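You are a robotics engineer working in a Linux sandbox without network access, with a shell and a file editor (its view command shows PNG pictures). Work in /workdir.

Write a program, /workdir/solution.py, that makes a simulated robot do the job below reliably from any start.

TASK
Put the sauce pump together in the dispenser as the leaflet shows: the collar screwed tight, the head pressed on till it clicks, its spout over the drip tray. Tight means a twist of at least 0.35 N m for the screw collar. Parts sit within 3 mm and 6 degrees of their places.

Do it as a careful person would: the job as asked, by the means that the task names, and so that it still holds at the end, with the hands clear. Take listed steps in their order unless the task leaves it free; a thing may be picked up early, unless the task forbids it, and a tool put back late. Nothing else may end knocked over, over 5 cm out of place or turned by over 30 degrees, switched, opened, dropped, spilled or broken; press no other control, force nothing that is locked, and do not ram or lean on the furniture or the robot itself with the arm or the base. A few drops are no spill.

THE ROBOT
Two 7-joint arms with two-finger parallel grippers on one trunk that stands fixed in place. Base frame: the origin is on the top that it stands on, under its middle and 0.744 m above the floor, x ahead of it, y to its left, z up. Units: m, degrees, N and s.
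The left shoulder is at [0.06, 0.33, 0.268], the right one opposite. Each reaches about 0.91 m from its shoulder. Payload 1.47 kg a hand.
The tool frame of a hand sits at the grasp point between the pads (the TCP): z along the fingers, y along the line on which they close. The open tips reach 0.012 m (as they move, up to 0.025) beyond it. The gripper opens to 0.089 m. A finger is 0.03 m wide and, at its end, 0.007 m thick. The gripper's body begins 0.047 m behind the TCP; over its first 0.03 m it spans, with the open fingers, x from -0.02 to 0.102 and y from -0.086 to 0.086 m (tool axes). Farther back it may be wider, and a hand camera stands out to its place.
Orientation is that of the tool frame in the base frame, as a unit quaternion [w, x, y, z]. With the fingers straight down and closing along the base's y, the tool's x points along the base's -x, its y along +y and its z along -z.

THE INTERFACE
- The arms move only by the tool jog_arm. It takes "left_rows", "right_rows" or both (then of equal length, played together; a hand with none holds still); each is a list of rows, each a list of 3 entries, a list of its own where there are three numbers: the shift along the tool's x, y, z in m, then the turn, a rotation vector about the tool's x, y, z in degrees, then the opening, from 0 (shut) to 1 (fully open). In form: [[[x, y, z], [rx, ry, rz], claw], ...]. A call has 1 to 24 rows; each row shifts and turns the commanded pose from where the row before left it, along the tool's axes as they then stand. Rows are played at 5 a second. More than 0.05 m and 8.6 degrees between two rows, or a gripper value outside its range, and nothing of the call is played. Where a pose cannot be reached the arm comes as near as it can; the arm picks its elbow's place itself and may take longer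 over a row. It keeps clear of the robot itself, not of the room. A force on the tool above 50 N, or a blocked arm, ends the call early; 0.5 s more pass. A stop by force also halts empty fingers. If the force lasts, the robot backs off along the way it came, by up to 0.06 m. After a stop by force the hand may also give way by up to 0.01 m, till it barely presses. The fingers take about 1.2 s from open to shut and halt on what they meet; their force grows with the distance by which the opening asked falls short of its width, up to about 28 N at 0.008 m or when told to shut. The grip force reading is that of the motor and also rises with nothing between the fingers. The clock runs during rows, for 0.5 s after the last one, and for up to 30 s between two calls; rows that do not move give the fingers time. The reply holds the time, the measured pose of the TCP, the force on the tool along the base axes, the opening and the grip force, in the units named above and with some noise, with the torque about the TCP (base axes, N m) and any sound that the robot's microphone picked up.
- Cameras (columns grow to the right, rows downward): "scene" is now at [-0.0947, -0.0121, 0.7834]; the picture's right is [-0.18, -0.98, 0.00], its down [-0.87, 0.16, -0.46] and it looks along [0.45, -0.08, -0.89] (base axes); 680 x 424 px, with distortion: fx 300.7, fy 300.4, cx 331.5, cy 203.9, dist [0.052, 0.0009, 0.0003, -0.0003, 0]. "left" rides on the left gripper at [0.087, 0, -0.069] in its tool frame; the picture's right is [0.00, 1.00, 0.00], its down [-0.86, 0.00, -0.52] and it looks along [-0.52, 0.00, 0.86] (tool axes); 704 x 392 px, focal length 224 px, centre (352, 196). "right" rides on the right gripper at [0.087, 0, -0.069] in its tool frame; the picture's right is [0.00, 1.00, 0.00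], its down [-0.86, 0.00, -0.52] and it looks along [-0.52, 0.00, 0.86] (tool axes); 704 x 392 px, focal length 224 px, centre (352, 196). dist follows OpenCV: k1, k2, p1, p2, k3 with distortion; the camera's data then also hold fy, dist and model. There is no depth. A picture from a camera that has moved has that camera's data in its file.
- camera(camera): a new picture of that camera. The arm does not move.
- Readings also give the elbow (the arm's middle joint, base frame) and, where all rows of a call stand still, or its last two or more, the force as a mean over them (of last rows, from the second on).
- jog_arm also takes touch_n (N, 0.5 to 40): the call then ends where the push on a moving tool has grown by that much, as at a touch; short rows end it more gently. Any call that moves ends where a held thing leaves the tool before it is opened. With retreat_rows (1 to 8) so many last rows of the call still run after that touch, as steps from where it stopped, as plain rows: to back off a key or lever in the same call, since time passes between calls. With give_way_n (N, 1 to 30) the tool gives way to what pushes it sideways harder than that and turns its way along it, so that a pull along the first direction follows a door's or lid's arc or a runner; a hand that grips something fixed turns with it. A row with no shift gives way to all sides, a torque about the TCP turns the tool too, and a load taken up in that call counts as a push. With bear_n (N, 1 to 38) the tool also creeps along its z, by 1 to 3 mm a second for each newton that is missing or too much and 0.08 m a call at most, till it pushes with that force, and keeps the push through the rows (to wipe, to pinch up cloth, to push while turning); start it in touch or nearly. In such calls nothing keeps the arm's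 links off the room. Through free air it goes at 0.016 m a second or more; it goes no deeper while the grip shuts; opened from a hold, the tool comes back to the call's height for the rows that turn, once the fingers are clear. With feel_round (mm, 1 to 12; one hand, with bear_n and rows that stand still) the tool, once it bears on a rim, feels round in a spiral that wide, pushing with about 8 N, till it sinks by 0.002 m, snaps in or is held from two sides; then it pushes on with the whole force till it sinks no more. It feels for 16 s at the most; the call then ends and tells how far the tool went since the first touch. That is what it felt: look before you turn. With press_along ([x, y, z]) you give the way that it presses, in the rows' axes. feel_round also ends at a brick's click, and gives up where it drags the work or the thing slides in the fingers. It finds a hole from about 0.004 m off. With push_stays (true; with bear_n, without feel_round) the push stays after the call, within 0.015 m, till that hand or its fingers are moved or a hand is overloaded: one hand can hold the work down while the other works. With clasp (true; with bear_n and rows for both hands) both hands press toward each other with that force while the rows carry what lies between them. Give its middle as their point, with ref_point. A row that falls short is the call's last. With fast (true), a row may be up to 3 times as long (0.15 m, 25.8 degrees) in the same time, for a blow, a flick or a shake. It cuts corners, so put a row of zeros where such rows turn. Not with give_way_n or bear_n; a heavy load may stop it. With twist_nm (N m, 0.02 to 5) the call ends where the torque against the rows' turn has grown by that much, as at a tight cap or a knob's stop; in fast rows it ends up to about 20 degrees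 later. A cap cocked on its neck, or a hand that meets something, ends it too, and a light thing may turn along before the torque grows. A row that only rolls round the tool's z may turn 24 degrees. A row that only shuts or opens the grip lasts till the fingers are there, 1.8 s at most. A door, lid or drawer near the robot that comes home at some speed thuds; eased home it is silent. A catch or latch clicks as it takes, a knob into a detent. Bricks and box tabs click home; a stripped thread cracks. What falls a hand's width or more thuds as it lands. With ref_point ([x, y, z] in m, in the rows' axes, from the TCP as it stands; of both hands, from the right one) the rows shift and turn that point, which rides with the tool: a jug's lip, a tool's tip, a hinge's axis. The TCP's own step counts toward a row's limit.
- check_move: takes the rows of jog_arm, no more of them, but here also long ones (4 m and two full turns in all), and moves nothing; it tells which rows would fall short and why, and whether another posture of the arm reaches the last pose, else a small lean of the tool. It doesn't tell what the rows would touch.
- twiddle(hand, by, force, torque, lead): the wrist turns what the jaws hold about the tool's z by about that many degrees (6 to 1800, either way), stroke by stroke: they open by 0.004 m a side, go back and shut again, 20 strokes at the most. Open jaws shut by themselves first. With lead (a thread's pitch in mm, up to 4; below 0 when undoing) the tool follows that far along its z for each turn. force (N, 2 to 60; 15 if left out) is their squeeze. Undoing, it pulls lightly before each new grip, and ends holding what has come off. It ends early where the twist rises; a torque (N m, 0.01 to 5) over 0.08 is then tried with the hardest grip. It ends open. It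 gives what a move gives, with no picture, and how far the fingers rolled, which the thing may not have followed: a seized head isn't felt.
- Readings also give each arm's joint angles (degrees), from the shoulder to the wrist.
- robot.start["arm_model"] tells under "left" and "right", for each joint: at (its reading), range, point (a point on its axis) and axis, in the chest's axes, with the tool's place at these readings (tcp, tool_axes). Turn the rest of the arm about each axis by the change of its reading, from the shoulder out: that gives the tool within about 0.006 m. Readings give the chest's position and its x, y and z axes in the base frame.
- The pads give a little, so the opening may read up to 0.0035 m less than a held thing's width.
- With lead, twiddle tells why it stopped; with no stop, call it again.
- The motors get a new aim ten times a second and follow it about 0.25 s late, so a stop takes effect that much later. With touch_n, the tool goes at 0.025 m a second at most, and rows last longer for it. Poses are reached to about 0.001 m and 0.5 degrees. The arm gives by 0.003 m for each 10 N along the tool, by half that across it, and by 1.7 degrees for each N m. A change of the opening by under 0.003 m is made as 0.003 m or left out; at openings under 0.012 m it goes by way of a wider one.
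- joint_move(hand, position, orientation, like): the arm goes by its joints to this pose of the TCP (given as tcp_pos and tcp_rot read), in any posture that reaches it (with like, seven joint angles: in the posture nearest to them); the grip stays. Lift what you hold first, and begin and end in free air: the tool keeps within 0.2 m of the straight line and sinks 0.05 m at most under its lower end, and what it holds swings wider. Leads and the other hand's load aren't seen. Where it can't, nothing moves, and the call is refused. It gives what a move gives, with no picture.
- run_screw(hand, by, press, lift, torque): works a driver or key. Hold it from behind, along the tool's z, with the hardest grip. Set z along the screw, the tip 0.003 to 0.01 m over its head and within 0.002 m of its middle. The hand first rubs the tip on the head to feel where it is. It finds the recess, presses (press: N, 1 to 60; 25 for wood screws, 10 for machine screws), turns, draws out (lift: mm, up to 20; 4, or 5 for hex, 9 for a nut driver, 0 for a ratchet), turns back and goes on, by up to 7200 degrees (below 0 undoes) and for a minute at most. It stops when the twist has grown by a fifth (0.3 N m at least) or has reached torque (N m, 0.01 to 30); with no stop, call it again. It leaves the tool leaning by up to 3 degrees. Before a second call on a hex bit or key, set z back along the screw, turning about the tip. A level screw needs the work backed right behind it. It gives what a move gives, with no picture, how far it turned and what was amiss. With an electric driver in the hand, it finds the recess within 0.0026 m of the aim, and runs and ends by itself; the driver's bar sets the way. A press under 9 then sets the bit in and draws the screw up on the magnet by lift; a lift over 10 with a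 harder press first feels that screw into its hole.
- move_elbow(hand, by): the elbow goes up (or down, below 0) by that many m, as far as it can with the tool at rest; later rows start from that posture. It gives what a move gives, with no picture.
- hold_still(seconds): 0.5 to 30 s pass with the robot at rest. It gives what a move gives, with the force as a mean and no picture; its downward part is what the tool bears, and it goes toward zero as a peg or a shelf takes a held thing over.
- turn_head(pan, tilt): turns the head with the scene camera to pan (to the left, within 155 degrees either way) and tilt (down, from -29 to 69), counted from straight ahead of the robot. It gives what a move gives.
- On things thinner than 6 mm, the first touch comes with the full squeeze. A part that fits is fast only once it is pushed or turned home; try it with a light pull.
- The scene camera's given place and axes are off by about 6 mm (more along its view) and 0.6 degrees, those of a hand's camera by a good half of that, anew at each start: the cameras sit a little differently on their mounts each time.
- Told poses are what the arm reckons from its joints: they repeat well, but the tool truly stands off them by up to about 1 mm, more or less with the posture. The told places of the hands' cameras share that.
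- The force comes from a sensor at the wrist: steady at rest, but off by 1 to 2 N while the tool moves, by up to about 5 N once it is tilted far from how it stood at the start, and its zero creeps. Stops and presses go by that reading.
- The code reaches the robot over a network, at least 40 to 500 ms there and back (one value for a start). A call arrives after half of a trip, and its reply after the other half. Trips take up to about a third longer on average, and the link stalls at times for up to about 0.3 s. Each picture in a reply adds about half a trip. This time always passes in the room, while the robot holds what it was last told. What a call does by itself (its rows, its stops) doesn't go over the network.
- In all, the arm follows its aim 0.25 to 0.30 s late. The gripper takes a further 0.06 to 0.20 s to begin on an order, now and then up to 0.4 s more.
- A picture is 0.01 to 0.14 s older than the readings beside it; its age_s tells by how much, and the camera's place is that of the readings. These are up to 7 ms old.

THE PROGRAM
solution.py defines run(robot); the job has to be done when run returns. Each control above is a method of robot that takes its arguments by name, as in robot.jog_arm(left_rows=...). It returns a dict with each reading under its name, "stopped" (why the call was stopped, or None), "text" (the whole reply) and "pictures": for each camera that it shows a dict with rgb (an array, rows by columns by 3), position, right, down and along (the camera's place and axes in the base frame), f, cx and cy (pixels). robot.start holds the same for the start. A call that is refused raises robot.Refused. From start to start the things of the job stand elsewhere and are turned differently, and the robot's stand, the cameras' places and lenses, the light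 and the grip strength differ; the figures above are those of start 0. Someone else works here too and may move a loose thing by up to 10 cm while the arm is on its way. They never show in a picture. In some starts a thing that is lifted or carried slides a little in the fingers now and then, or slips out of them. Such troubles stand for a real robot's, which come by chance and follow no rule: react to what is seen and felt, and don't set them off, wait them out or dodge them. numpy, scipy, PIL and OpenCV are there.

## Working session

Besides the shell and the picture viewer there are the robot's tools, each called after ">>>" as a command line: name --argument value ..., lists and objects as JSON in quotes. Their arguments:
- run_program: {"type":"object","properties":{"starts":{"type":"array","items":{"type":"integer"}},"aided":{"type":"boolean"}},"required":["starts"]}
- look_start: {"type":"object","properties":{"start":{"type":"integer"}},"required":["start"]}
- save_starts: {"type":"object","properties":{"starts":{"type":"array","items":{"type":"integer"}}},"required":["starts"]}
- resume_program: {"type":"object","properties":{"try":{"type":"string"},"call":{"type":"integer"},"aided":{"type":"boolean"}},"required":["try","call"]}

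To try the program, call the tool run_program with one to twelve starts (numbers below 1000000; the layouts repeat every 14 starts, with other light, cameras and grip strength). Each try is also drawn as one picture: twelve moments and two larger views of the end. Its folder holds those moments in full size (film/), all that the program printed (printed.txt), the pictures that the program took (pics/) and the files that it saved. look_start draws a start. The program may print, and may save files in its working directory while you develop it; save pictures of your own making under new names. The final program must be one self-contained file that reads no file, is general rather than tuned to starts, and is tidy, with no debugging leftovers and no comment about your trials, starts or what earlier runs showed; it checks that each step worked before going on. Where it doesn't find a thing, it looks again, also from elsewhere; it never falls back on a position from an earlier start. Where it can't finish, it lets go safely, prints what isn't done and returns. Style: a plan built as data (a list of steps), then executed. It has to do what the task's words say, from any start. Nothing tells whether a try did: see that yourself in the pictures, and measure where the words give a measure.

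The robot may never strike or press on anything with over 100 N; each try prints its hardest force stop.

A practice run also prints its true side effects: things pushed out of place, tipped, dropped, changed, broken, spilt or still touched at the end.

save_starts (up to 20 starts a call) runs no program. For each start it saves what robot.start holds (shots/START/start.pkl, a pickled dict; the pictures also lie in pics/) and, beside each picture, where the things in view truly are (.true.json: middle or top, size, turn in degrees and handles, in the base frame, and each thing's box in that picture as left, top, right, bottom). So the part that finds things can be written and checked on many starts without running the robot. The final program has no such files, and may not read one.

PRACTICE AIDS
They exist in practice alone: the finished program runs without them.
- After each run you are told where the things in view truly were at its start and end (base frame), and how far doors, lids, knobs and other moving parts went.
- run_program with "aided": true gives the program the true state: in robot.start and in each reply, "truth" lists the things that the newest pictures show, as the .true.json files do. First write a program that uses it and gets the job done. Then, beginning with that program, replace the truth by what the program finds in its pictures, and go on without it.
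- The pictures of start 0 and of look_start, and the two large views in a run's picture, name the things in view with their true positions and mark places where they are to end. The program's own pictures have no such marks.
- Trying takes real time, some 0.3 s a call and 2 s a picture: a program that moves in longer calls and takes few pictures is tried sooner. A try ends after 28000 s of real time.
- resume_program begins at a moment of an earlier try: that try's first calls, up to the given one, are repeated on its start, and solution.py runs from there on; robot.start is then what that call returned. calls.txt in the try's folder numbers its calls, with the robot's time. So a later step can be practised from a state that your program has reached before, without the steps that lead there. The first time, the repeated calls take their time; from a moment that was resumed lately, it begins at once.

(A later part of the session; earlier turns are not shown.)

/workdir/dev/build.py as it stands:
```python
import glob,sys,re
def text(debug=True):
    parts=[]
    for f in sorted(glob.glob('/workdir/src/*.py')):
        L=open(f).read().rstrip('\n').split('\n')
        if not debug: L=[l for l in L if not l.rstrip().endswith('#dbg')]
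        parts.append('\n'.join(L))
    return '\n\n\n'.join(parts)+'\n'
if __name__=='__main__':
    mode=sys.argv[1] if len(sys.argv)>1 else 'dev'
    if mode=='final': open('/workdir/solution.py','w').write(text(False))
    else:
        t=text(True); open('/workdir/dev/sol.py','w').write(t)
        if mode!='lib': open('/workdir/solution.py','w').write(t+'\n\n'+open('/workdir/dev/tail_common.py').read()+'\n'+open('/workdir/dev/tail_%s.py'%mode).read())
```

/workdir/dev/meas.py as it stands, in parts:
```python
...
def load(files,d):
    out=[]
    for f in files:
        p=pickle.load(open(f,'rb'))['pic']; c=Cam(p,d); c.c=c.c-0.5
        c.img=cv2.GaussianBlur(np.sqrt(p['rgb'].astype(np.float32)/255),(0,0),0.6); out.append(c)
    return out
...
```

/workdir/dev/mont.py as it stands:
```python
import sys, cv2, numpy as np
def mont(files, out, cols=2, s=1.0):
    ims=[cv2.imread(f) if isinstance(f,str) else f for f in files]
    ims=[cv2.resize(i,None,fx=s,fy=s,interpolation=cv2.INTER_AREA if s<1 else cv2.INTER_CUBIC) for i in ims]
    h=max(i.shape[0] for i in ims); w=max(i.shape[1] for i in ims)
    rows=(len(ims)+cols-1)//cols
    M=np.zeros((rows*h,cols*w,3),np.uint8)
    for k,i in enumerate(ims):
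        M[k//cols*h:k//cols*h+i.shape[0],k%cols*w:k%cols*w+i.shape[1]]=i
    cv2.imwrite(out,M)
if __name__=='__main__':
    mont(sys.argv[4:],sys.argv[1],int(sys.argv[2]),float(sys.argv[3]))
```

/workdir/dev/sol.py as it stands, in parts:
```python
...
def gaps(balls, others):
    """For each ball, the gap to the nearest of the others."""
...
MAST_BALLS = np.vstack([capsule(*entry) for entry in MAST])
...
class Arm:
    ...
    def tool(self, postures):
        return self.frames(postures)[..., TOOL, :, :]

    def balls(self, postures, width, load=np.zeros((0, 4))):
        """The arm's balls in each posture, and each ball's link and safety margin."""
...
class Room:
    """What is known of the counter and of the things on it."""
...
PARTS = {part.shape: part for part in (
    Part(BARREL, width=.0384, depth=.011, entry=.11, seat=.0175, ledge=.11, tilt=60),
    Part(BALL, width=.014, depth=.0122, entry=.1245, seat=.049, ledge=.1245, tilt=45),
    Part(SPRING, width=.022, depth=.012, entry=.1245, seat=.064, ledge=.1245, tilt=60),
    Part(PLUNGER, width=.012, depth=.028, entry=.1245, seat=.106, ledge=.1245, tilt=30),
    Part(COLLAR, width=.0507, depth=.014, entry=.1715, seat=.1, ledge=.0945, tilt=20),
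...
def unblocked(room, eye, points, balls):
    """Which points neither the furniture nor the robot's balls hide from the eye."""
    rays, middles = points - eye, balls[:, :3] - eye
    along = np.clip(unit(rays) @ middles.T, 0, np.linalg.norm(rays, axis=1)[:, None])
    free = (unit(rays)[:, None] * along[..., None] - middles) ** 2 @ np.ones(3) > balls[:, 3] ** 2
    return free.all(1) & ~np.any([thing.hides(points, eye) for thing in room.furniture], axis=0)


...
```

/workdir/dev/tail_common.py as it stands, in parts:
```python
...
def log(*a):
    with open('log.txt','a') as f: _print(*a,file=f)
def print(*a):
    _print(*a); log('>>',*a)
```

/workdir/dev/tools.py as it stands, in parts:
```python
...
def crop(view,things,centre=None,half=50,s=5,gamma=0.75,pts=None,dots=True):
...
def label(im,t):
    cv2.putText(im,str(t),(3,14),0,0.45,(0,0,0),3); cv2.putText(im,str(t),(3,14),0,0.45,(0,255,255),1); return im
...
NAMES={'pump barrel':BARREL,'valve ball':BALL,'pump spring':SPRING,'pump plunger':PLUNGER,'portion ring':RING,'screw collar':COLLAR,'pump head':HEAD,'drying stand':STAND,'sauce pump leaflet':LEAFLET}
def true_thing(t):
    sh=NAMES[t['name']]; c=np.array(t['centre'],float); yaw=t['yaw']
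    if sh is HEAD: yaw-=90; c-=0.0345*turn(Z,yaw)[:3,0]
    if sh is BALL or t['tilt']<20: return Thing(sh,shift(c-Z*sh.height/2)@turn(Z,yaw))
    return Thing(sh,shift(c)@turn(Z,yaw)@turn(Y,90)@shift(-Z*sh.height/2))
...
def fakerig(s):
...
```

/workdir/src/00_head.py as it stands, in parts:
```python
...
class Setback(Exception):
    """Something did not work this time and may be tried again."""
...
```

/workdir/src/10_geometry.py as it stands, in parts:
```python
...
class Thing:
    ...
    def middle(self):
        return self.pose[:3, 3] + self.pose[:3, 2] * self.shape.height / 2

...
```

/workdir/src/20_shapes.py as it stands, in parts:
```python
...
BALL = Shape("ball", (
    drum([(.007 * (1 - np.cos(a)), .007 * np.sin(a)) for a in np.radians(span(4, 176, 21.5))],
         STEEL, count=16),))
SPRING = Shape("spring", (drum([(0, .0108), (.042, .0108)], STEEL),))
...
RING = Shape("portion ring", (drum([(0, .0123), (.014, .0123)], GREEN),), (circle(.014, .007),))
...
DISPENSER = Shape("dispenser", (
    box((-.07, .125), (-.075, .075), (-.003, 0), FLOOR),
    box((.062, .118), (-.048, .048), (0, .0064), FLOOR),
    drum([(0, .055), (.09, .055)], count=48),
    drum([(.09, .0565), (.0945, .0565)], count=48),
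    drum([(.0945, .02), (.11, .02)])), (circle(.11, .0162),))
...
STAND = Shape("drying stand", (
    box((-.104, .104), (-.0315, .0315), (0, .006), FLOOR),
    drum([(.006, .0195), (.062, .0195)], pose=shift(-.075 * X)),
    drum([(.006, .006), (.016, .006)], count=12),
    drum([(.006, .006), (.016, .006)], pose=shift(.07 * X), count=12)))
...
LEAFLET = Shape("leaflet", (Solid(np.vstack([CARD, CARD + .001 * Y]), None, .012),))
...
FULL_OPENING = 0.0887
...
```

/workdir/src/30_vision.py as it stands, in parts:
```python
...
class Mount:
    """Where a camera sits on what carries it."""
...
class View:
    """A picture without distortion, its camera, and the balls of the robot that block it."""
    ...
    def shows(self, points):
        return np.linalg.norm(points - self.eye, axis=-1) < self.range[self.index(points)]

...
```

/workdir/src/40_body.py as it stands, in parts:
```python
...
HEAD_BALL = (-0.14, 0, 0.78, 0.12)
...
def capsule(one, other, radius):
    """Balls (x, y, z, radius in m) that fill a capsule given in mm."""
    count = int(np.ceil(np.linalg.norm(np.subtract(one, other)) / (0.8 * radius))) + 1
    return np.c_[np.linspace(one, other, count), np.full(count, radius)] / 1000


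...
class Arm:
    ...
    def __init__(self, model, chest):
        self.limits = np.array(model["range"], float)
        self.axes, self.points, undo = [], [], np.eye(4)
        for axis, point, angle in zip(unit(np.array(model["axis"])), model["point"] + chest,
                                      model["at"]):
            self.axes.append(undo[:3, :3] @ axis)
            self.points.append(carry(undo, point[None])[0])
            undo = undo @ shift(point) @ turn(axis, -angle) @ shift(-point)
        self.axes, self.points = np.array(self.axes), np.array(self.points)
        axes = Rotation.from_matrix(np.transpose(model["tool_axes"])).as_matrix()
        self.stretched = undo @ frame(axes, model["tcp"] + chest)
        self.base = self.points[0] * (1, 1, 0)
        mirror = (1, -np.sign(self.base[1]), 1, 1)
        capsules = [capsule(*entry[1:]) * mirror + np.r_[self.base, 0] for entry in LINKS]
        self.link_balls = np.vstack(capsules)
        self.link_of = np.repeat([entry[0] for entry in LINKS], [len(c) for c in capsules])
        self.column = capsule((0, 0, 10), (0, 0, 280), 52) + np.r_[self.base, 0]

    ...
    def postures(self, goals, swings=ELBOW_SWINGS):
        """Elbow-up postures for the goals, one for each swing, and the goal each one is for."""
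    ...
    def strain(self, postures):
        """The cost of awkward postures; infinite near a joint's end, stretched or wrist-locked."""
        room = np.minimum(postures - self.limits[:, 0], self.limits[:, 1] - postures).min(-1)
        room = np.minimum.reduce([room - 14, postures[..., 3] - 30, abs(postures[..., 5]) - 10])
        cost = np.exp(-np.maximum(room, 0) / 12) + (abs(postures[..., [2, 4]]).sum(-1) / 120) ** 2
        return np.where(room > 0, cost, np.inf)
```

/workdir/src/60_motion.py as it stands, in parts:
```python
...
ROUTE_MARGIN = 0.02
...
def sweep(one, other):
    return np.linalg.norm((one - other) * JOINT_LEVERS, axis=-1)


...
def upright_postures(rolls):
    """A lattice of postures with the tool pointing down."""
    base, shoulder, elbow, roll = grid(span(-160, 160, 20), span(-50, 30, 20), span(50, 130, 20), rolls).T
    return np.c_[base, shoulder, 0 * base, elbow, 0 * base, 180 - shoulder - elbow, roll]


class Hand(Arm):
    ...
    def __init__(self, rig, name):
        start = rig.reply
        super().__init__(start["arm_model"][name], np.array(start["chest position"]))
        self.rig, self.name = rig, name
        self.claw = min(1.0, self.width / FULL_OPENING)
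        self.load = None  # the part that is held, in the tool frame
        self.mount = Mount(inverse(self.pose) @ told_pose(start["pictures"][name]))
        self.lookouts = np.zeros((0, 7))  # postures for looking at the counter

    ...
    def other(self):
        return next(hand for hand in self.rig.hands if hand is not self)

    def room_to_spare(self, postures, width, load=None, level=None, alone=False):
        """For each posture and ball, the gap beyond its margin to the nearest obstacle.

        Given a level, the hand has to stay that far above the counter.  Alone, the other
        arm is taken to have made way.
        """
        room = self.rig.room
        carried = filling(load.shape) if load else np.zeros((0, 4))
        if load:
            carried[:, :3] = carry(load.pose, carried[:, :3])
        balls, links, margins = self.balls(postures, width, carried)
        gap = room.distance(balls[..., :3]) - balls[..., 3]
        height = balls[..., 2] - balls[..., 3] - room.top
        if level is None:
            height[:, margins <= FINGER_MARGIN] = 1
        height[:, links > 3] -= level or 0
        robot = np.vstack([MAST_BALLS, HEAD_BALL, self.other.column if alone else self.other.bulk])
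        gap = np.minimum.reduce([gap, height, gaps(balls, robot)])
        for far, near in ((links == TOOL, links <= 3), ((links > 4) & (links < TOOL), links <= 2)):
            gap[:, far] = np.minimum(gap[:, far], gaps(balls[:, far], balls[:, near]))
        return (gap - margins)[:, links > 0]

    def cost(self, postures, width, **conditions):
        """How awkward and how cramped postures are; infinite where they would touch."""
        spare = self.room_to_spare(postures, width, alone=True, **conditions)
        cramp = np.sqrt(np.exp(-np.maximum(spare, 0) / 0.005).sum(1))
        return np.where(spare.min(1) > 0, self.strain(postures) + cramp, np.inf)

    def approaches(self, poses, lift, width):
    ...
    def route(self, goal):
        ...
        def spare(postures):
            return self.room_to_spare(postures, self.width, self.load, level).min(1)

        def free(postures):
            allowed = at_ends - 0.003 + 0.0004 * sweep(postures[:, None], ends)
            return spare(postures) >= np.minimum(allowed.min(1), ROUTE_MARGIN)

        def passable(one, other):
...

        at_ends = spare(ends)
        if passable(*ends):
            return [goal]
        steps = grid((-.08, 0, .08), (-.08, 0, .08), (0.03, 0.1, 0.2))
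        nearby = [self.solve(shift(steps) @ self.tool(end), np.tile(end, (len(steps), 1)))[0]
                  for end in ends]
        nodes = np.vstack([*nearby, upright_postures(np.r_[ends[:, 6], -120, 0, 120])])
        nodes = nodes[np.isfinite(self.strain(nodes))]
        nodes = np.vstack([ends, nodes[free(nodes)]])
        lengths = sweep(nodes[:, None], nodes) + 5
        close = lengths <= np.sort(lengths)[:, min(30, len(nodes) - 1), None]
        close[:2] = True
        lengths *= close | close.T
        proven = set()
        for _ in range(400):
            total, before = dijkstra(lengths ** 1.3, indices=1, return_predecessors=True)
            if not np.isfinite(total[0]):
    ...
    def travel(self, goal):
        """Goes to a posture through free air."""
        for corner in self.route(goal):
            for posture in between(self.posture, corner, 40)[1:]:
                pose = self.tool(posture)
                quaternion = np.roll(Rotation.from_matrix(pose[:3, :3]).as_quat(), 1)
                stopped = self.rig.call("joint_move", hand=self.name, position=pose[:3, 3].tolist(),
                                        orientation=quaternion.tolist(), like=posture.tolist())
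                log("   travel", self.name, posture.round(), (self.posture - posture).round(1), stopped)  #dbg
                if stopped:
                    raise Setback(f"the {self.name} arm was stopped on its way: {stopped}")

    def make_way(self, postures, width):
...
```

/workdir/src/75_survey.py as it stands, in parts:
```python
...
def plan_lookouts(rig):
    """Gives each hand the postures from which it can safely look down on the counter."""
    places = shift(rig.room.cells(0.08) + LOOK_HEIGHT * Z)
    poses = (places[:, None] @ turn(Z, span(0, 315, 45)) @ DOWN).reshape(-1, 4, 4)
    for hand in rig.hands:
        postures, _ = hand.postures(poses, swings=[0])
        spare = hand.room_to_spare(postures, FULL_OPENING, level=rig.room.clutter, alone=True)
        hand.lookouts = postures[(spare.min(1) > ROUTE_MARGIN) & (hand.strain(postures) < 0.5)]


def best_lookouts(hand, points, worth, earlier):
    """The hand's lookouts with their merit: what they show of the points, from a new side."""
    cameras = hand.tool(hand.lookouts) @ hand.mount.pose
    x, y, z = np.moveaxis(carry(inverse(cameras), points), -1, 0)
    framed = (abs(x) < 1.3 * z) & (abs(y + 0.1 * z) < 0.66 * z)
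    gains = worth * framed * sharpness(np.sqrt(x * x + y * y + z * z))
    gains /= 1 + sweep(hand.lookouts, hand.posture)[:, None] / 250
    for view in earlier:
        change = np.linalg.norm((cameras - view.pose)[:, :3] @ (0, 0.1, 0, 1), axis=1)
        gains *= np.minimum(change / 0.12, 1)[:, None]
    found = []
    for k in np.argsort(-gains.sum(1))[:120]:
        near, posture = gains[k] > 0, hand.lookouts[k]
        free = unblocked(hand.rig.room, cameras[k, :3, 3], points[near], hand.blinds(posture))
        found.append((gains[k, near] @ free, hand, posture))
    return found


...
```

>>> run_program --starts '[14,2,3,4,5,6,7]' --aided true

```text
start 14: the program ran to its end; ended at 100 s after 58 calls; force stops 0; side effects: none; picture: runs/015_start14/film.png
truly, at the start (base frame, m): pump barrel middle [0.212, 0.294, 0.049], turned 155.0 degrees; valve ball middle [0.214, -0.119, 0.01], turned 26.0 degrees; pump spring middle [0.304, -0.215, 0.017], turned -61.0 degrees; pump plunger middle [0.199, -0.37, 0.028], turned -49.0 degrees; portion ring middle [0.243, -0.406, 0.003], turned 4.0 degrees; screw collar middle [0.441, -0.43, 0.01], turned 79.0 degrees; pump head middle [0.349, -0.343, 0.01], turned 7.0 degrees; sauce pump leaflet middle [0.6, -0.043, 0.128], turned -82.0 degrees
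truly, at the end (base frame, m): pump barrel middle [0.212, 0.294, 0.049], turned 155.0 degrees; pump plunger middle [0.199, -0.37, 0.028], turned -49.0 degrees; drying stand middle [0.213, 0.149, 0.027], turned -75.0 degrees; tea infuser middle [-0.152, 0.876, 0.021], turned -75.0 degrees; teapot lid middle [-0.137, 0.776, 0.011], turned -75.0 degrees
Parking the left arm: the left arm was stopped on its way: refused: it found no way there; nothing moved.
Parking the left arm: the left arm was stopped on its way: refused: it found no way there; nothing moved.

start 2: the program ran to its end; ended at 121 s after 55 calls; force stops 0; side effects: none; picture: runs/015_start2/film.png
truly, at the start (base frame, m): pump barrel middle [0.098, -0.216, 0.05], turned 106.0 degrees; valve ball middle [0.347, -0.143, 0.006], turned 6.0 degrees; pump spring middle [0.482, -0.212, 0.017], turned -70.0 degrees; pump plunger middle [0.176, -0.286, 0.029], turned -111.0 degrees; portion ring middle [0.42, -0.384, 0.003], turned -172.0 degrees; screw collar middle [0.492, -0.337, 0.01], turned 30.0 degrees; pump head middle [0.555, -0.466, 0.011], turned -60.0 degrees; sauce pump leaflet middle [0.535, 0.056, 0.129], turned -53.0 degrees
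truly, at the end (base frame, m): pump barrel middle [0.098, -0.216, 0.05], turned 106.0 degrees; valve ball middle [0.347, -0.143, 0.006], turned 6.0 degrees; pump spring middle [0.482, -0.212, 0.017], turned -70.0 degrees; pump plunger middle [0.176, -0.286, 0.029], turned -111.0 degrees; portion ring middle [0.42, -0.384, 0.003], turned -172.0 degrees; screw collar middle [0.492, -0.337, 0.01], turned 30.0 degrees; pump head middle [0.555, -0.466, 0.011], turned -60.0 degrees; sauce pump leaflet middle [0.535, 0.056, 0.129], turned -53.0 degrees
Parking the left arm: there is no free way for the left arm.
Parking the left arm: there is no free way for the left arm.
Parking the left arm: there is no free way for the left arm.
Parking the left arm: there is no free way for the left arm.

start 3: the program ran to its end; ended at 93 s after 49 calls; force stops 0; side effects: none; picture: runs/015_start3/film.png
truly, at the start (base frame, m): pump barrel middle [0.252, -0.211, 0.044], turned -60.0 degrees; pump spring middle [0.551, -0.18, 0.011], turned 118.0 degrees; pump plunger middle [0.47, -0.092, 0.023], turned -166.0 degrees; portion ring middle [0.419, -0.477, -0.003], turned -17.0 degrees; screw collar middle [0.327, -0.387, 0.004], turned 115.0 degrees; pump head middle [0.652, -0.255, 0.005], turned 124.0 degrees; sauce pump leaflet middle [0.545, 0.081, 0.123], turned -41.0 degrees; drying stand middle [0.19, -0.088, 0.021], turned -37.0 degrees
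truly, at the end (base frame, m): pump barrel middle [0.252, -0.211, 0.044], turned -60.0 degrees; valve ball middle [0.172, -0.236, -0.003], turned -96.0 degrees; pump spring middle [0.551, -0.18, 0.011], turned 118.0 degrees; pump plunger middle [0.47, -0.092, 0.023], turned -166.0 degrees; portion ring middle [0.419, -0.477, -0.003], turned -17.0 degrees; screw collar middle [0.327, -0.387, 0.004], turned 115.0 degrees; pump head middle [0.652, -0.255, 0.005], turned 124.0 degrees; drying stand middle [0.19, -0.088, 0.021], turned -37.0 degrees

start 4: the program ran to its end; ended at 80 s after 47 calls; force stops 0; side effects: none; picture: runs/015_start4/film.png
truly, at the start (base frame, m): pump barrel middle [0.281, -0.149, 0.046], turned 128.0 degrees; valve ball middle [0.396, 0.025, -0.001], turned 69.0 degrees; pump spring middle [0.419, -0.243, 0.013], turned -110.0 degrees; pump plunger middle [0.668, -0.075, 0.025], turned -165.0 degrees; portion ring middle [0.692, -0.199, -0.001], turned -39.0 degrees; screw collar middle [0.553, -0.333, 0.006], turned -47.0 degrees; pump head middle [0.684, -0.321, 0.007], turned 21.0 degrees; sauce pump leaflet middle [0.437, 0.159, 0.125], turned -5.0 degrees; drying stand middle [0.248, -0.063, 0.023], turned -11.0 degrees
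truly, at the end (base frame, m): pump barrel middle [0.281, -0.149, 0.046], turned 128.0 degrees; valve ball middle [0.396, 0.025, -0.001], turned 69.0 degrees; pump spring middle [0.419, -0.243, 0.013], turned -110.0 degrees; drying stand middle [0.248, -0.063, 0.023], turned -11.0 degrees

start 5: the program ran to its end; ended at 110 s after 48 calls; force stops 0; side effects: none; picture: runs/015_start5/film.png
truly, at the start (base frame, m): pump barrel middle [0.77, 0.054, 0.049], turned -138.0 degrees; valve ball middle [0.789, 0.316, 0.003], turned -92.0 degrees; pump spring middle [0.657, 0.1, 0.017], turned 137.0 degrees; pump plunger middle [0.317, 0.311, 0.028], turned 123.0 degrees; portion ring middle [0.371, 0.109, 0.003], turned 8.0 degrees; screw collar middle [0.429, 0.353, 0.01], turned -113.0 degrees; pump head middle [0.229, 0.135, 0.01], turned -35.0 degrees; sauce pump leaflet middle [0.505, -0.102, 0.128], turned -171.0 degrees
truly, at the end (base frame, m): pump barrel middle [0.77, 0.054, 0.049], turned -138.0 degrees; pump spring middle [0.657, 0.1, 0.017], turned 137.0 degrees; pump plunger middle [0.317, 0.311, 0.028], turned 123.0 degrees; portion ring middle [0.371, 0.109, 0.003], turned 8.0 degrees; screw collar middle [0.429, 0.353, 0.01], turned -113.0 degrees; pump head middle [0.229, 0.135, 0.01], turned -35.0 degrees; drying stand middle [0.749, 0.222, 0.027], turned -167.0 degrees; sauce pump leaflet middle [0.505, -0.102, 0.128], turned -171.0 degrees
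Parking the right arm: there is no free way for the right arm.
Parking the right arm: there is no free way for the right arm.
Going to look: the left arm was stopped on its way: refused: it found no way there; nothing moved.
Going to look: the left arm was stopped on its way: refused: it found no way there; nothing moved.

start 6: the program ran to its end; ended at 100 s after 52 calls; force stops 0; side effects: none; picture: runs/015_start6/film.png
truly, at the start (base frame, m): pump barrel middle [0.584, 0.22, 0.046], turned 135.0 degrees; valve ball middle [0.647, 0.403, 0.0], turned 126.0 degrees; pump spring middle [0.205, 0.223, 0.003], turned 53.0 degrees; pump plunger middle [0.12, 0.097, 0.025], turned -47.0 degrees; portion ring middle [0.359, 0.318, 0.0], turned -147.0 degrees; screw collar middle [0.06, -0.16, 0.007], turned 30.0 degrees; pump head middle [0.026, 0.133, 0.007], turned -106.0 degrees; sauce pump leaflet middle [0.573, -0.039, 0.125], turned -127.0 degrees
truly, at the end (base frame, m): pump barrel middle [0.584, 0.22, 0.046], turned 135.0 degrees; pump spring middle [0.205, 0.223, 0.003], turned 53.0 degrees; pump plunger middle [0.12, 0.097, 0.025], turned -47.0 degrees; portion ring middle [0.359, 0.318, 0.0], turned -147.0 degrees; screw collar middle [0.06, -0.16, 0.007], turned 30.0 degrees; pump head middle [0.026, 0.133, 0.007], turned -106.0 degrees; sauce pump leaflet middle [0.573, -0.039, 0.125], turned -127.0 degrees; drying stand middle [0.523, 0.291, 0.024], turned -147.0 degrees

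start 7: the program ran to its end; ended at 94 s after 49 calls; force stops 0; side effects: none; picture: runs/015_start7/film.png
truly, at the start (base frame, m): pump barrel middle [0.799, 0.279, 0.048], turned -146.0 degrees; valve ball middle [0.471, 0.263, 0.001], turned -62.0 degrees; pump spring middle [0.353, 0.217, 0.005], turned 163.0 degrees; pump plunger middle [0.384, 0.238, 0.027], turned 92.0 degrees; portion ring middle [0.312, 0.284, 0.001], turned 119.0 degrees; screw collar middle [0.185, 0.148, 0.008], turned -128.0 degrees; pump head middle [0.18, -0.028, 0.009], turned -109.0 degrees; sauce pump leaflet middle [0.545, -0.144, 0.127], turned -167.0 degrees; drying stand middle [0.641, 0.166, 0.025], turned -168.0 degrees
truly, at the end (base frame, m): pump barrel middle [0.799, 0.279, 0.048], turned -146.0 degrees; pump spring middle [0.353, 0.217, 0.005], turned 163.0 degrees; pump plunger middle [0.384, 0.238, 0.027], turned 92.0 degrees; portion ring middle [0.312, 0.284, 0.001], turned 119.0 degrees; screw collar middle [0.185, 0.148, 0.008], turned -128.0 degrees; pump head middle [0.18, -0.028, 0.009], turned -109.0 degrees
```

```bash
cd /workdir && for s in 14 5; do grep -B4 -A1 "no way" runs/015_start$s/log.txt | cut -c1-170| head -24; echo; done; grep -B3 -A3 "no free" runs/015_start2/log.txt | cut -c1-170; grep -h calibrate runs/015_start{14,2,3}/log.txt | cut -c1-150
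```

```text
   picture 8 right  t=68 cpu=13
left to see 109.43179741221796
   travel left [ 25. -39.  -1. 124.  -0.  95. -94.] [ 0.6 -0.1 -0.2  0.2 -0.2 -0.2  0.1] None
   travel left [ 52. -44.  -0.  97.  -0. 128. -94.] [ 0.5  0.   0.   0.  -0.2 -0.   0.2] None
   travel left [ 80. -50.   0.  70.   0. 160. -94.] [-27.1   5.5  -0.4  26.9  -0.4 -32.4   0.2] refused: it found no way there; nothing moved
>> Parking the left arm: the left arm was stopped on its way: refused: it found no way there; nothing moved.
   travel left [ 86. -47.  -0.  83.  -0. 144. -94.] [-0.1 -0.   0.   0.   0.1  0.  -0.2] None
   travel left [120. -50.   0.  70.   0. 160. -94.] [-33.7   2.7  -0.2  13.5  -0.1 -16.2  -0.1] refused: it found no way there; nothing moved
>> Parking the left arm: the left arm was stopped on its way: refused: it found no way there; nothing moved.
   travel left [ 52. -34.  -0.  78.  -0. 136. -94.] [ 0.3  0.1 -0.  -0.  -0.3  0.1  0.3] None

   travel left [ 21.  -0.  -2.  70.   0. 110.  98.] [-8.7 -0.5  8.7  0.5 -0.  -0.5  0.1] None
   travel left [ 40. -10.   0.  70.   0. 120.  76.] [-2.6 -0.1  2.1  0.1  0.4 -0.1 -0.4] None
   travel left [ 60. -10.   0.  90.   0. 100.  76.] [ 1.   0.1 -0.8 -0.2  0.   0.2  0. ] None
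   travel left [ 75.  14.  -0.  98.   0.  68. -15.] [-3.1  0.1  3.2 -0.2 -0.6  0.3  0.2] None
   travel left [ 80.  30.   0.  90.   0.  60. -13.] [ -7.8 -15.9   2.8   7.7  -0.5   8.4  -1.8] refused: it found no way there; nothing moved
>> Going to look: the left arm was stopped on its way: refused: it found no way there; nothing moved.
   travel left [80. 30.  0. 90.  0. 60.  0.] [ -7.8 -15.9   2.8   7.7  -0.5   8.4 -15. ] refused: it found no way there; nothing moved
>> Going to look: the left arm was stopped on its way: refused: it found no way there; nothing moved.
   travel left [  70.    3.   -4.  100.    0.   77. -115.] [-5.  -0.1  5.2  0.  -0.2  0.1  0.3] None

   travel right [ 75.  12.   0. 106.   0.  62. 120.] [-1.4 -0.   1.3 -0.  -0.1  0.  -0.2] None
   picture 7 right  t=60 cpu=11
left to see 128.88573346941283
>> Parking the left arm: there is no free way for the left arm.
>> Parking the left arm: there is no free way for the left arm.
   travel right [ 77.  -9.   1. 108.  -0.  81.  60.] [-4.5 -0.1  4.   0.   0.8  0.  -0.6] None
   travel right [ 80. -30.   0. 110.   0. 100.   0.] [ 3.  -0.1 -1.8  0.  -0.9  0.   1.3] None
   travel right [100. -50.   0. 130.   0. 100. -89.] [-1.3  0.2  0.6 -0.1  0.5  0.1 -0.9] None
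--
   travel right [136. -22.   0. 142.   0.  60. -89.] [-4.2  0.2  3.8 -0.2  1.7  0.2 -1.5] None
   picture 8 right  t=84 cpu=23
left to see 112.70244940966596
>> Parking the left arm: there is no free way for the left arm.
>> Parking the left arm: there is no free way for the left arm.
   travel right [136. -35.   9. 135.   5.  80. -83.] [-1.1 -0.4  0.9  0.1  0.4 -0.1 -0.6] None
   travel right [120. -50.   0. 130.   0. 100. -90.] [-2.1 -0.3  0.9  0.   0.9  0.  -1.2] None
   travel right [100. -50.   0. 130.   0. 100. -90.] [-1.5  0.1  0.5 -0.1  0.6  0.  -1. ] None
   calibrate left ([-3.0, -1.2, 0.6], [-0.26, 0.04, 0.08]) ([308.2, -79.8, -1.6], [0.0, -0.0, -165.41]) [0.6913]
   calibrate left ([-2.6, -1.0, 0.5], [-0.11, -0.13, 0.15]) ([308.6, -80.0, -1.2], [0.0, -0.0, -165.5]) [0.6577]
   calibrate left ([-2.9, -1.0, 0.5], [-0.14, -0.02, 0.1]) ([308.4, -79.9, -1.2], [0.0, -0.0, -165.42]) [0.6565]
   calibrate right ([-3.7, -0.4, 4.1], [-0.12, 0.15, 0.14]) ([307.9, -78.9, -2.4], [0.0, -0.0, -165.51]) [0.6698]
   calibrate right ([-3.5, -0.4, 4.2], [-0.2, 0.02, 0.11]) ([308.4, -78.4, -2.5], [0.0, -0.0, -165.56]) [0.6667]
   calibrate right ([-3.6, -0.3, 4.1], [-0.17, 0.06, 0.1]) ([308.5, -78.5, -2.1], [0.0, -0.0, -165.51]) [0.6504]
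   calibrate left ([-0.7, 1.6, -1.6], [-0.07, 0.36, -0.16]) ([358.4, -213.9, -2.0], [0.0, 0.0, -136.17]) [0.6867]
   calibrate left ([-1.0, 1.6, -1.6], [-0.08, 0.49, -0.25]) ([358.3, -214.1, -2.0], [0.0, 0.0, -136.02]) [0.6816]
   calibrate left ([-1.0, 1.6, -1.6], [-0.1, 0.44, -0.29]) ([358.6, -214.0, -1.4], [0.0, 0.0, -136.05]) [0.6699]
   calibrate right ([0.4, 4.1, 6.4], [-0.15, 0.03, 0.13]) ([360.0, -213.6, -2.0], [0.0, 0.0, -135.95]) [0.645]
   calibrate right ([0.5, 4.0, 6.4], [-0.16, -0.02, 0.16]) ([360.1, -213.6, -1.5], [0.0, 0.0, -136.06]) [0.6417]
   calibrate right ([0.7, 4.1, 6.6], [-0.28, -0.14, 0.05]) ([359.3, -213.4, -1.3], [0.0, 0.0, -136.09]) [0.6401]
   calibrate left ([0.5, 1.9, -5.3], [0.25, -0.56, -0.22]) ([407.6, -207.2, -8.2], [-0.0, 0.0, -126.67]) [0.6748]
   calibrate left ([0.4, 2.0, -5.4], [0.33, -0.5, -0.22]) ([407.7, -207.4, -8.0], [-0.0, 0.0, -126.62]) [0.6778]
   calibrate left ([0.4, 2.0, -5.3], [0.3, -0.51, -0.25]) ([407.6, -207.3, -7.9], [-0.0, 0.0, -126.6]) [0.6567]
   calibrate right ([-0.8, 3.2, 1.1], [0.14, -0.19, 0.13]) ([407.8, -205.6, -8.7], [-0.0, 0.0, -126.56]) [0.6733]
   calibrate right ([-0.5, 3.2, 1.3], [0.12, -0.27, 0.24]) ([407.8, -205.9, -7.8], [-0.0, 0.0, -126.74]) [0.6863]
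   calibrate right ([-0.6, 2.9, 1.5], [-0.09, -0.21, 0.23]) ([407.0, -205.8, -7.6], [-0.0, 0.0, -126.67]) [0.6561]
```

```bash
cd /workdir && grep -B14 "no way" runs/015_start5/log.txt | grep -v "left to" | cut -c1-120 | head -14; grep -A3 -i "joint_move" runs/015_start5/calls.txt | tail -5 | cut -c1-250; cat > dev/t10.py <<'E'
from tools import *
rig=fakerig(5); L,R=rig.hands
import re
lines=open('runs/015_start5/log.txt').read().split('\n')
i=[k for k,l in enumerate(lines) if 'no way' in l][0]
r=[l for l in lines[:i] if 'travel right' in l][-1]
q=np.array(re.findall(r'\[(.*?)\]',r)[0].split(),float); print(q)
for ql in ([75,14,0,98,0,68,-15],[80,30,0,90,0,60,-13]):
    b,l,m=L.balls(np.array(ql,float),FULL_OPENING); o=R.balls(q,FULL_OPENING)[0]
    g=gaps(b,o); print(g.min(),l[g.argmin()],b[g.argmin()],gaps(b,MAST_BALLS).min(),L.tool(np.array(ql,float))[:3,3])
E
python dev/t10.py
```

```text
   picture 6 right  t=39 cpu=9
   travel left [-13.  37.   0.  68.   0.  75.  77.] [ 1.1  0.  -1.6  0.   1.   0.1 -0.6] None
   picture 7 left  t=44 cpu=10
>> Parking the right arm: there is no free way for the right arm.
>> Parking the right arm: there is no free way for the right arm.
   travel right [54. 10. -1. 80.  0. 91. 66.] [-0.9  0.   1.  -0.2 -0.2  0.1  0.3] None
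   travel right [ 40.  10.   0.  50.   0. 120.  66.] [ 3.6 -0.1 -5.   0.2  1.3 -0.1 -0.6] None
   travel left [  0.  10.   0.  70.   0. 100. 120.] [ 2.6 -0.1 -3.2  0.1  0.7  0.  -0.4] None
   travel left [ 21.  -0.  -2.  70.   0. 110.  98.] [-8.7 -0.5  8.7  0.5 -0.  -0.5  0.1] None
   travel left [ 40. -10.   0.  70.   0. 120.  76.] [-2.6 -0.1  2.1  0.1  0.4 -0.1 -0.4] None
   travel left [ 60. -10.   0.  90.   0. 100.  76.] [ 1.   0.1 -0.8 -0.2  0.   0.2  0. ] None
   travel left [ 75.  14.  -0.  98.   0.  68. -15.] [-3.1  0.1  3.2 -0.2 -0.6  0.3  0.2] None
   travel left [ 80.  30.   0.  90.   0.  60. -13.] [ -7.8 -15.9   2.8   7.7  -0.5   8.4  -1.8] refused: it found no way
>> Going to look: the left arm was stopped on its way: refused: it found no way there; nothing moved.
42 102.0 s joint_move
43 105.8 s joint_move
44 108.9 s joint_move
45 109.9 s jog_arm
46 110.2 s camera
[ 40.  10.   0.  50.   0. 120.  66.]
0.015768553823232653 6 [ 0.2008 -0.1959  0.4916  0.044 ] 0.1708158292770386 [ 0.2008 -0.196   0.2364]
0.009486328572034838 6 [ 0.1647 -0.2643  0.3999  0.044 ] 0.13021622979640962 [ 0.1647 -0.2643  0.1446]
```

```bash
cd /workdir && python - <<'E'
p='src/60_motion.py'; s=open(p).read()
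s=s.replace('''    return np.c_[base, shoulder, 0 * base, elbow, 0 * base, 180 - shoulder - elbow, roll]
''','''    wrist = 180 - shoulder - elbow
    return np.c_[base, shoulder, 0 * base, elbow, 0 * base, wrist, roll][wrist < 150]
''')
s=s.replace('''        robot = np.vstack([MAST_BALLS, HEAD_BALL, self.other.column if alone else self.other.bulk])
        gap = np.minimum.reduce([gap, height, gaps(balls, robot)])''','''        robot = np.vstack([MAST_BALLS, HEAD_BALL, self.other.column if alone else self.other.bulk])
        robot[robot[:, 2] > 0.2, 3] += 0.012  # the robot itself refuses to come nearer
        gap = np.minimum.reduce([gap, height, gaps(balls, robot)])''')
s=s.replace('''        self.lookouts =''','''        self.shunned = []  # postures that the arm could not be brought to
        self.lookouts =''')
s=s.replace('''        return np.where(spare.min(1) > 0, self.strain(postures) + cramp, np.inf)
''','''        cost = self.strain(postures) + cramp + 5 * self.misgiving(postures)
        return np.where(spare.min(1) > 0, cost, np.inf)

    def misgiving(self, postures):
        """How near postures are to those that have failed."""
        return sum((np.exp(-sweep(postures, failed) / 15) for failed in self.shunned),
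                   np.zeros(len(postures)))
''')
s=s.replace('''            return spare(postures) >= np.minimum(allowed.min(1), ROUTE_MARGIN)
''','''            return spare(postures) >= np.minimum(allowed.min(1), ROUTE_MARGIN)
''')
s=s.replace('''        nodes = nodes[np.isfinite(self.strain(nodes))]
''','''        nodes = nodes[np.isfinite(self.strain(nodes)) & (self.misgiving(nodes) < 0.5)]
''')
s=s.replace('''                if stopped:
                    raise Setback(f"the {self.name} arm was stopped''','''                if stopped:
                    self.shunned.append(posture)
                    raise Setback(f"the {self.name} arm was stopped''')
open(p,'w').write(s)
p='src/40_body.py'; s=open(p).read()
s=s.replace("self.column = capsule((0, 0, 10), (0, 0, 280), 52) + np.r_[self.base, 0]","""self.column = np.vstack([capsule((0, 0, 10), (0, 0, 240), 50), (0, 0, 0.3, 0.085)])
        self.column[:, :3] += self.base""")
open(p,'w').write(s)
p='src/75_survey.py'; s=open(p).read()
s=s.replace("hand.lookouts = postures[(spare.min(1) > ROUTE_MARGIN) & (hand.strain(postures) < 0.5)]","""apart = np.linalg.norm((hand.tool(postures)[:, :3, 3] - hand.other.base)[:, :2], axis=1)
        hand.lookouts = postures[(spare.min(1) > ROUTE_MARGIN) & (apart > 0.25)
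                                 & (hand.strain(postures) < 0.5)]""")
s=s.replace("gains /= 1 + sweep(hand.lookouts, hand.posture)[:, None] / 250","gains /= (1 + sweep(hand.lookouts, hand.posture) / 250 + hand.misgiving(hand.lookouts))[:, None]")
open(p,'w').write(s)
E
python dev/build.py survey
```

```text
(no output)
```

>>> run_program --starts '[8,9,10,11,12,13]' --aided true

```text
start 8: the program ran to its end; ended at 75 s after 47 calls; force stops 0; side effects: none; picture: runs/016_start8/film.png
truly, at the start (base frame, m): pump barrel middle [0.201, -0.155, 0.056], turned 37.0 degrees; valve ball middle [0.456, -0.175, 0.001], turned -16.0 degrees; pump spring middle [0.514, -0.263, 0.015], turned 38.0 degrees; pump plunger middle [0.822, -0.258, 0.027], turned -100.0 degrees; portion ring middle [0.627, -0.277, 0.001], turned -7.0 degrees; screw collar middle [0.753, -0.276, 0.008], turned 163.0 degrees; pump head middle [0.776, -0.119, 0.009], turned -163.0 degrees; sauce pump leaflet middle [0.707, 0.183, 0.127], turned -18.0 degrees; drying stand middle [0.299, -0.165, 0.025], turned 9.0 degrees
truly, at the end (base frame, m): pump barrel middle [0.201, -0.155, 0.056], turned 37.0 degrees; valve ball middle [0.456, -0.175, 0.001], turned -16.0 degrees; pump spring middle [0.514, -0.263, 0.015], turned 38.0 degrees; pump plunger middle [0.822, -0.258, 0.027], turned -100.0 degrees; portion ring middle [0.627, -0.277, 0.001], turned -7.0 degrees; screw collar middle [0.753, -0.276, 0.008], turned 163.0 degrees; pump head middle [0.776, -0.119, 0.009], turned -163.0 degrees; sauce pump leaflet middle [0.707, 0.183, 0.127], turned -18.0 degrees

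start 9: the program ran to its end; ended at 95 s after 51 calls; force stops 0; side effects: none; picture: runs/016_start9/film.png
truly, at the start (base frame, m): pump barrel middle [0.306, 0.258, 0.061], turned 32.0 degrees; valve ball middle [0.366, 0.43, 0.007], turned -65.0 degrees; pump spring middle [0.451, 0.276, 0.021], turned -69.0 degrees; pump plunger middle [-0.099, -0.116, 0.032], turned -71.0 degrees; portion ring middle [0.064, 0.221, 0.007], turned -55.0 degrees; screw collar middle [0.203, 0.35, 0.014], turned 158.0 degrees; pump head middle [0.125, -0.02, 0.014], turned 31.0 degrees; sauce pump leaflet middle [0.501, 0.031, 0.132], turned -139.0 degrees; drying stand middle [0.39, 0.318, 0.031], turned -130.0 degrees
truly, at the end (base frame, m): pump barrel middle [0.306, 0.258, 0.061], turned 32.0 degrees; valve ball middle [0.366, 0.43, 0.007], turned -65.0 degrees; pump spring middle [0.451, 0.276, 0.021], turned -69.0 degrees; pump plunger middle [-0.099, -0.116, 0.032], turned -71.0 degrees; portion ring middle [0.064, 0.221, 0.007], turned -55.0 degrees; screw collar middle [0.203, 0.35, 0.014], turned 158.0 degrees; pump head middle [0.125, -0.02, 0.014], turned 31.0 degrees; drying stand middle [0.39, 0.318, 0.031], turned -130.0 degrees; sauce pump leaflet middle [0.501, 0.031, 0.132], turned -139.0 degrees

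start 10: the program ran to its end; ended at 76 s after 48 calls; force stops 0; side effects: none; picture: runs/016_start10/film.png
truly, at the start (base frame, m): pump barrel middle [0.141, -0.22, 0.051], turned -19.0 degrees; valve ball middle [0.188, -0.034, 0.004], turned -7.0 degrees; pump spring middle [0.236, 0.133, 0.018], turned 12.0 degrees; pump plunger middle [0.107, -0.079, 0.03], turned 105.0 degrees; portion ring middle [0.294, -0.325, 0.004], turned 12.0 degrees; screw collar middle [0.4, -0.23, 0.011], turned 149.0 degrees; pump head middle [0.471, -0.393, 0.012], turned -32.0 degrees; sauce pump leaflet middle [0.508, 0.052, 0.13], turned -42.0 degrees
truly, at the end (base frame, m): pump barrel middle [0.141, -0.22, 0.051], turned -19.0 degrees; valve ball middle [0.188, -0.034, 0.004], turned -7.0 degrees; pump spring middle [0.236, 0.133, 0.018], turned 12.0 degrees; pump plunger middle [0.107, -0.079, 0.03], turned 105.0 degrees; portion ring middle [0.294, -0.325, 0.004], turned 12.0 degrees; screw collar middle [0.4, -0.23, 0.011], turned 149.0 degrees; pump head middle [0.471, -0.393, 0.012], turned -32.0 degrees; sauce pump leaflet middle [0.508, 0.052, 0.13], turned -42.0 degrees; drying stand middle [0.106, 0.076, 0.028], turned -53.0 degrees

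start 11: the program ran to its end; ended at 85 s after 47 calls; force stops 0; side effects: none; picture: runs/016_start11/film.png
truly, at the start (base frame, m): pump barrel middle [0.287, 0.002, 0.047], turned -97.0 degrees; valve ball middle [0.299, -0.304, 0.001], turned -156.0 degrees; pump spring middle [0.231, 0.102, 0.015], turned -81.0 degrees; pump plunger middle [0.127, -0.08, 0.026], turned -142.0 degrees; portion ring middle [0.426, -0.388, 0.001], turned -168.0 degrees; screw collar middle [0.472, -0.226, 0.008], turned 68.0 degrees; pump head middle [0.532, -0.495, 0.008], turned 146.0 degrees; sauce pump leaflet middle [0.594, -0.027, 0.126], turned -38.0 degrees
truly, at the end (base frame, m): pump barrel middle [0.287, 0.002, 0.047], turned -97.0 degrees; valve ball middle [0.299, -0.304, 0.001], turned -156.0 degrees; pump spring middle [0.231, 0.102, 0.015], turned -81.0 degrees; pump plunger middle [0.127, -0.08, 0.026], turned -142.0 degrees; portion ring middle [0.426, -0.388, 0.001], turned -168.0 degrees; screw collar middle [0.472, -0.226, 0.008], turned 68.0 degrees; pump head middle [0.532, -0.495, 0.008], turned 146.0 degrees; sauce pump leaflet middle [0.594, -0.027, 0.126], turned -38.0 degrees; drying stand middle [0.154, 0.019, 0.025], turned -54.0 degrees
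Going to look: there is no free way for the left arm.

start 12: the program ran to its end; ended at 80 s after 44 calls; force stops 0; side effects: none; picture: runs/016_start12/film.png
truly, at the start (base frame, m): pump barrel middle [0.09, -0.003, 0.048], turned -29.0 degrees; valve ball middle [0.236, -0.017, 0.001], turned -74.0 degrees; pump spring middle [-0.002, -0.201, 0.015], turned 68.0 degrees; pump plunger middle [0.047, -0.559, 0.027], turned -129.0 degrees; portion ring middle [0.233, -0.474, 0.001], turned 162.0 degrees; screw collar middle [0.259, -0.56, 0.008], turned -141.0 degrees; pump head middle [0.186, -0.68, 0.009], turned 143.0 degrees; sauce pump leaflet middle [0.393, -0.275, 0.127], turned -92.0 degrees; drying stand middle [0.172, -0.02, 0.025], turned -93.0 degrees
truly, at the end (base frame, m): pump barrel middle [0.09, -0.003, 0.048], turned -29.0 degrees; valve ball middle [0.236, -0.017, 0.001], turned -74.0 degrees; pump spring middle [-0.002, -0.201, 0.015], turned 68.0 degrees; pump plunger middle [0.047, -0.559, 0.027], turned -129.0 degrees; portion ring middle [0.233, -0.474, 0.001], turned 162.0 degrees; screw collar middle [0.259, -0.56, 0.008], turned -141.0 degrees; pump head middle [0.186, -0.68, 0.009], turned 143.0 degrees; sauce pump leaflet middle [0.393, -0.275, 0.127], turned -92.0 degrees; drying stand middle [0.172, -0.02, 0.025], turned -93.0 degrees

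start 13: the program ran to its end; ended at 83 s after 48 calls; force stops 0; side effects: none; picture: runs/016_start13/film.png
truly, at the start (base frame, m): pump barrel middle [0.168, 0.122, 0.044], turned -39.0 degrees; valve ball middle [0.174, 0.05, -0.003], turned 60.0 degrees; pump spring middle [0.006, -0.121, 0.011], turned 86.0 degrees; pump plunger middle [0.403, -0.206, 0.023], turned 142.0 degrees; portion ring middle [0.079, -0.219, -0.003], turned -134.0 degrees; screw collar middle [0.241, -0.297, 0.004], turned 124.0 degrees; pump head middle [0.395, -0.327, 0.005], turned 16.0 degrees; sauce pump leaflet middle [0.491, 0.01, 0.123], turned -59.0 degrees
truly, at the end (base frame, m): pump barrel middle [0.168, 0.122, 0.044], turned -39.0 degrees; valve ball middle [0.174, 0.05, -0.003], turned 60.0 degrees; pump spring middle [0.006, -0.121, 0.011], turned 86.0 degrees; pump plunger middle [0.403, -0.206, 0.023], turned 142.0 degrees; portion ring middle [0.079, -0.219, -0.003], turned -134.0 degrees; screw collar middle [0.241, -0.297, 0.004], turned 124.0 degrees; pump head middle [0.395, -0.327, 0.005], turned 16.0 degrees; drying stand middle [0.076, 0.07, 0.021], turned -49.0 degrees
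```

```bash
cd /workdir && cat >> dev/tools.py <<'E'
BYNAME={s.name:s for s in PARTS}
def loadroom(S):
    room=Room(Thing(DISPENSER,S['dispenser'].copy()),S['bases'])
    if S['leaflet'] is not None: room.leaflet=Thing(LEAFLET,S['leaflet'].copy())
    if S['stand'] is not None: room.stand=Thing(STAND,S['stand'].copy())
    room.loose={BYNAME[k]:Thing(BYNAME[k],v.copy()) for k,v in S['loose'].items()}; room.fitted={BYNAME[k]:Thing(BYNAME[k],v.copy()) for k,v in S['fitted'].items()}
    return room
def loadview(f,mounts=None):
    D=pickle.load(open(f,'rb')); pic=D['pic']; pic['rgb']=cv2.imdecode(pic['png'],1)
    m=mounts[D['hand']] if mounts else Mount(D['state']['mounts'][D['hand']].copy())
    v=View(pic,D['carrier'],m,D['balls'],D['width']); v.D=D; v.truth={NAMES[t['name']]:true_thing(t) for t in D['truth'] or [] if t['name'] in NAMES}; return v
def loadrun(d):
    F=sorted(glob.glob(d+'/v???.pkl')); S=pickle.load(open(d+'/end.pkl','rb')) if os.path.exists(d+'/end.pkl') else pickle.load(open(F[-1],'rb'))['state']
    mounts={k:Mount(v) for k,v in S['mounts'].items()}; V=[loadview(f,mounts) for f in F]; T={}
    for v in V:
        for k,t in v.truth.items(): T.setdefault(k,t)
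    return loadroom(S),V,T
SURVEYS=sorted(glob.glob('/workdir/runs/01[456]_start*'),key=lambda d:int(d.split('start')[-1])%14)
E
cat dev/mont.py; cat > dev/t11.py <<'E'
from tools import *
rows=[]
for d in SURVEYS:
    room,V,T=loadrun(d); row=[]; need=[]
    for sh in PARTS:
        t=T[sh]; dist=[np.linalg.norm(t.middle-v.eye) if v.shows(t.middle) and unblocked(room,v.eye,t.middle[None]+.004*Z,v.balls)[0] else 9 for v in V]
        k=np.argmin(dist); need.append('%s %.2f@%d n%d'%(sh.name[:4],dist[k],np.argmax(np.array(dist)<.42),(np.array(dist)<.5).sum()))
        row.append(label(crop(V[k],[t],half=22 if sh in (BALL,SPRING,RING) else 44,s=3 if sh in (BALL,SPRING,RING) else 1.5,dots=False),'%.2f'%dist[k]))
    print(d[-8:],need); rows.append(np.vstack(row))
cv2.imwrite('v/a.png',np.hstack(rows))
E
python dev/t11.py
```

```text
import sys, cv2, numpy as np
def mont(files, out, cols=2, s=1.0):
    ims=[cv2.imread(f) if isinstance(f,str) else f for f in files]
    ims=[cv2.resize(i,None,fx=s,fy=s,interpolation=cv2.INTER_AREA if s<1 else cv2.INTER_CUBIC) for i in ims]
    h=max(i.shape[0] for i in ims); w=max(i.shape[1] for i in ims)
    rows=(len(ims)+cols-1)//cols
    M=np.zeros((rows*h,cols*w,3),np.uint8)
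    for k,i in enumerate(ims):
        M[k//cols*h:k//cols*h+i.shape[0],k%cols*w:k%cols*w+i.shape[1]]=i
    cv2.imwrite(out,M)
if __name__=='__main__':
    mont(sys.argv[4:],sys.argv[1],int(sys.argv[2]),float(sys.argv[3]))
_start14 ['barr 0.27@2 n4', 'ball 0.28@0 n5', 'spri 0.28@1 n4', 'plun 0.32@6 n3', 'coll 0.27@1 n3', 'port 0.32@6 n2', 'head 0.31@1 n4']
4_start1 ['barr 0.28@0 n7', 'ball 0.41@6 n1', 'spri 0.27@0 n6', 'plun 0.26@0 n7', 'coll 0.29@0 n7', 'port 0.39@5 n5', 'head 0.28@3 n5']
5_start2 ['barr 0.35@3 n6', 'ball 0.29@1 n4', 'spri 0.26@0 n6', 'plun 0.37@0 n5', 'coll 0.35@1 n5', 'port 0.32@3 n6', 'head 0.32@6 n3']
5_start3 ['barr 0.30@0 n6', 'ball 0.37@3 n5', 'spri 0.28@0 n4', 'plun 0.25@0 n6', 'coll 0.29@0 n7', 'port 0.32@3 n5', 'head 0.27@5 n2']
5_start4 ['barr 0.23@2 n4', 'ball 0.28@0 n5', 'spri 0.29@0 n5', 'plun 0.25@0 n6', 'coll 0.31@1 n4', 'port 0.28@6 n4', 'head 0.29@4 n5']
5_start5 ['barr 0.25@0 n5', 'ball 0.32@1 n3', 'spri 0.28@0 n6', 'plun 0.30@0 n2', 'coll 0.29@0 n5', 'port 0.27@0 n4', 'head 0.28@4 n3']
5_start6 ['barr 0.25@2 n2', 'ball 0.29@2 n2', 'spri 0.32@0 n6', 'plun 0.34@0 n6', 'coll 0.41@8 n3', 'port 0.28@0 n6', 'head 0.39@5 n5']
5_start7 ['barr 0.29@7 n1', 'ball 0.33@0 n5', 'spri 0.28@0 n6', 'plun 0.27@0 n5', 'coll 0.28@0 n5', 'port 0.30@0 n5', 'head 0.30@6 n4']
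6_start8 ['barr 0.25@5 n3', 'ball 0.29@0 n6', 'spri 0.29@0 n8', 'plun 0.32@3 n4', 'coll 0.30@3 n5', 'port 0.28@0 n7', 'head 0.31@3 n4']
6_start9 ['barr 0.22@0 n5', 'ball 0.29@0 n5', 'spri 0.30@0 n1', 'plun 0.38@2 n3', 'coll 0.36@1 n5', 'port 0.39@1 n6', 'head 0.28@1 n6']
_start10 ['barr 0.28@2 n4', 'ball 0.29@0 n4', 'spri 0.36@0 n5', 'plun 0.25@0 n5', 'coll 0.28@0 n4', 'port 0.33@0 n6', 'head 0.27@4 n2']
_start11 ['barr 0.24@0 n6', 'ball 0.34@0 n4', 'spri 0.28@0 n5', 'plun 0.32@0 n5', 'coll 0.27@4 n3', 'port 0.33@0 n4', 'head 0.31@4 n2']
_start12 ['barr 0.32@0 n5', 'ball 0.29@0 n7', 'spri 0.41@1 n5', 'plun 0.26@6 n2', 'coll 0.28@6 n2', 'port 0.29@6 n4', 'head 0.36@6 n1']
_start13 ['barr 0.33@0 n6', 'ball 0.33@0 n6', 'spri 0.44@0 n2', 'plun 0.26@0 n3', 'coll 0.36@0 n7', 'port 0.31@2 n5', 'head 0.31@0 n5']
```

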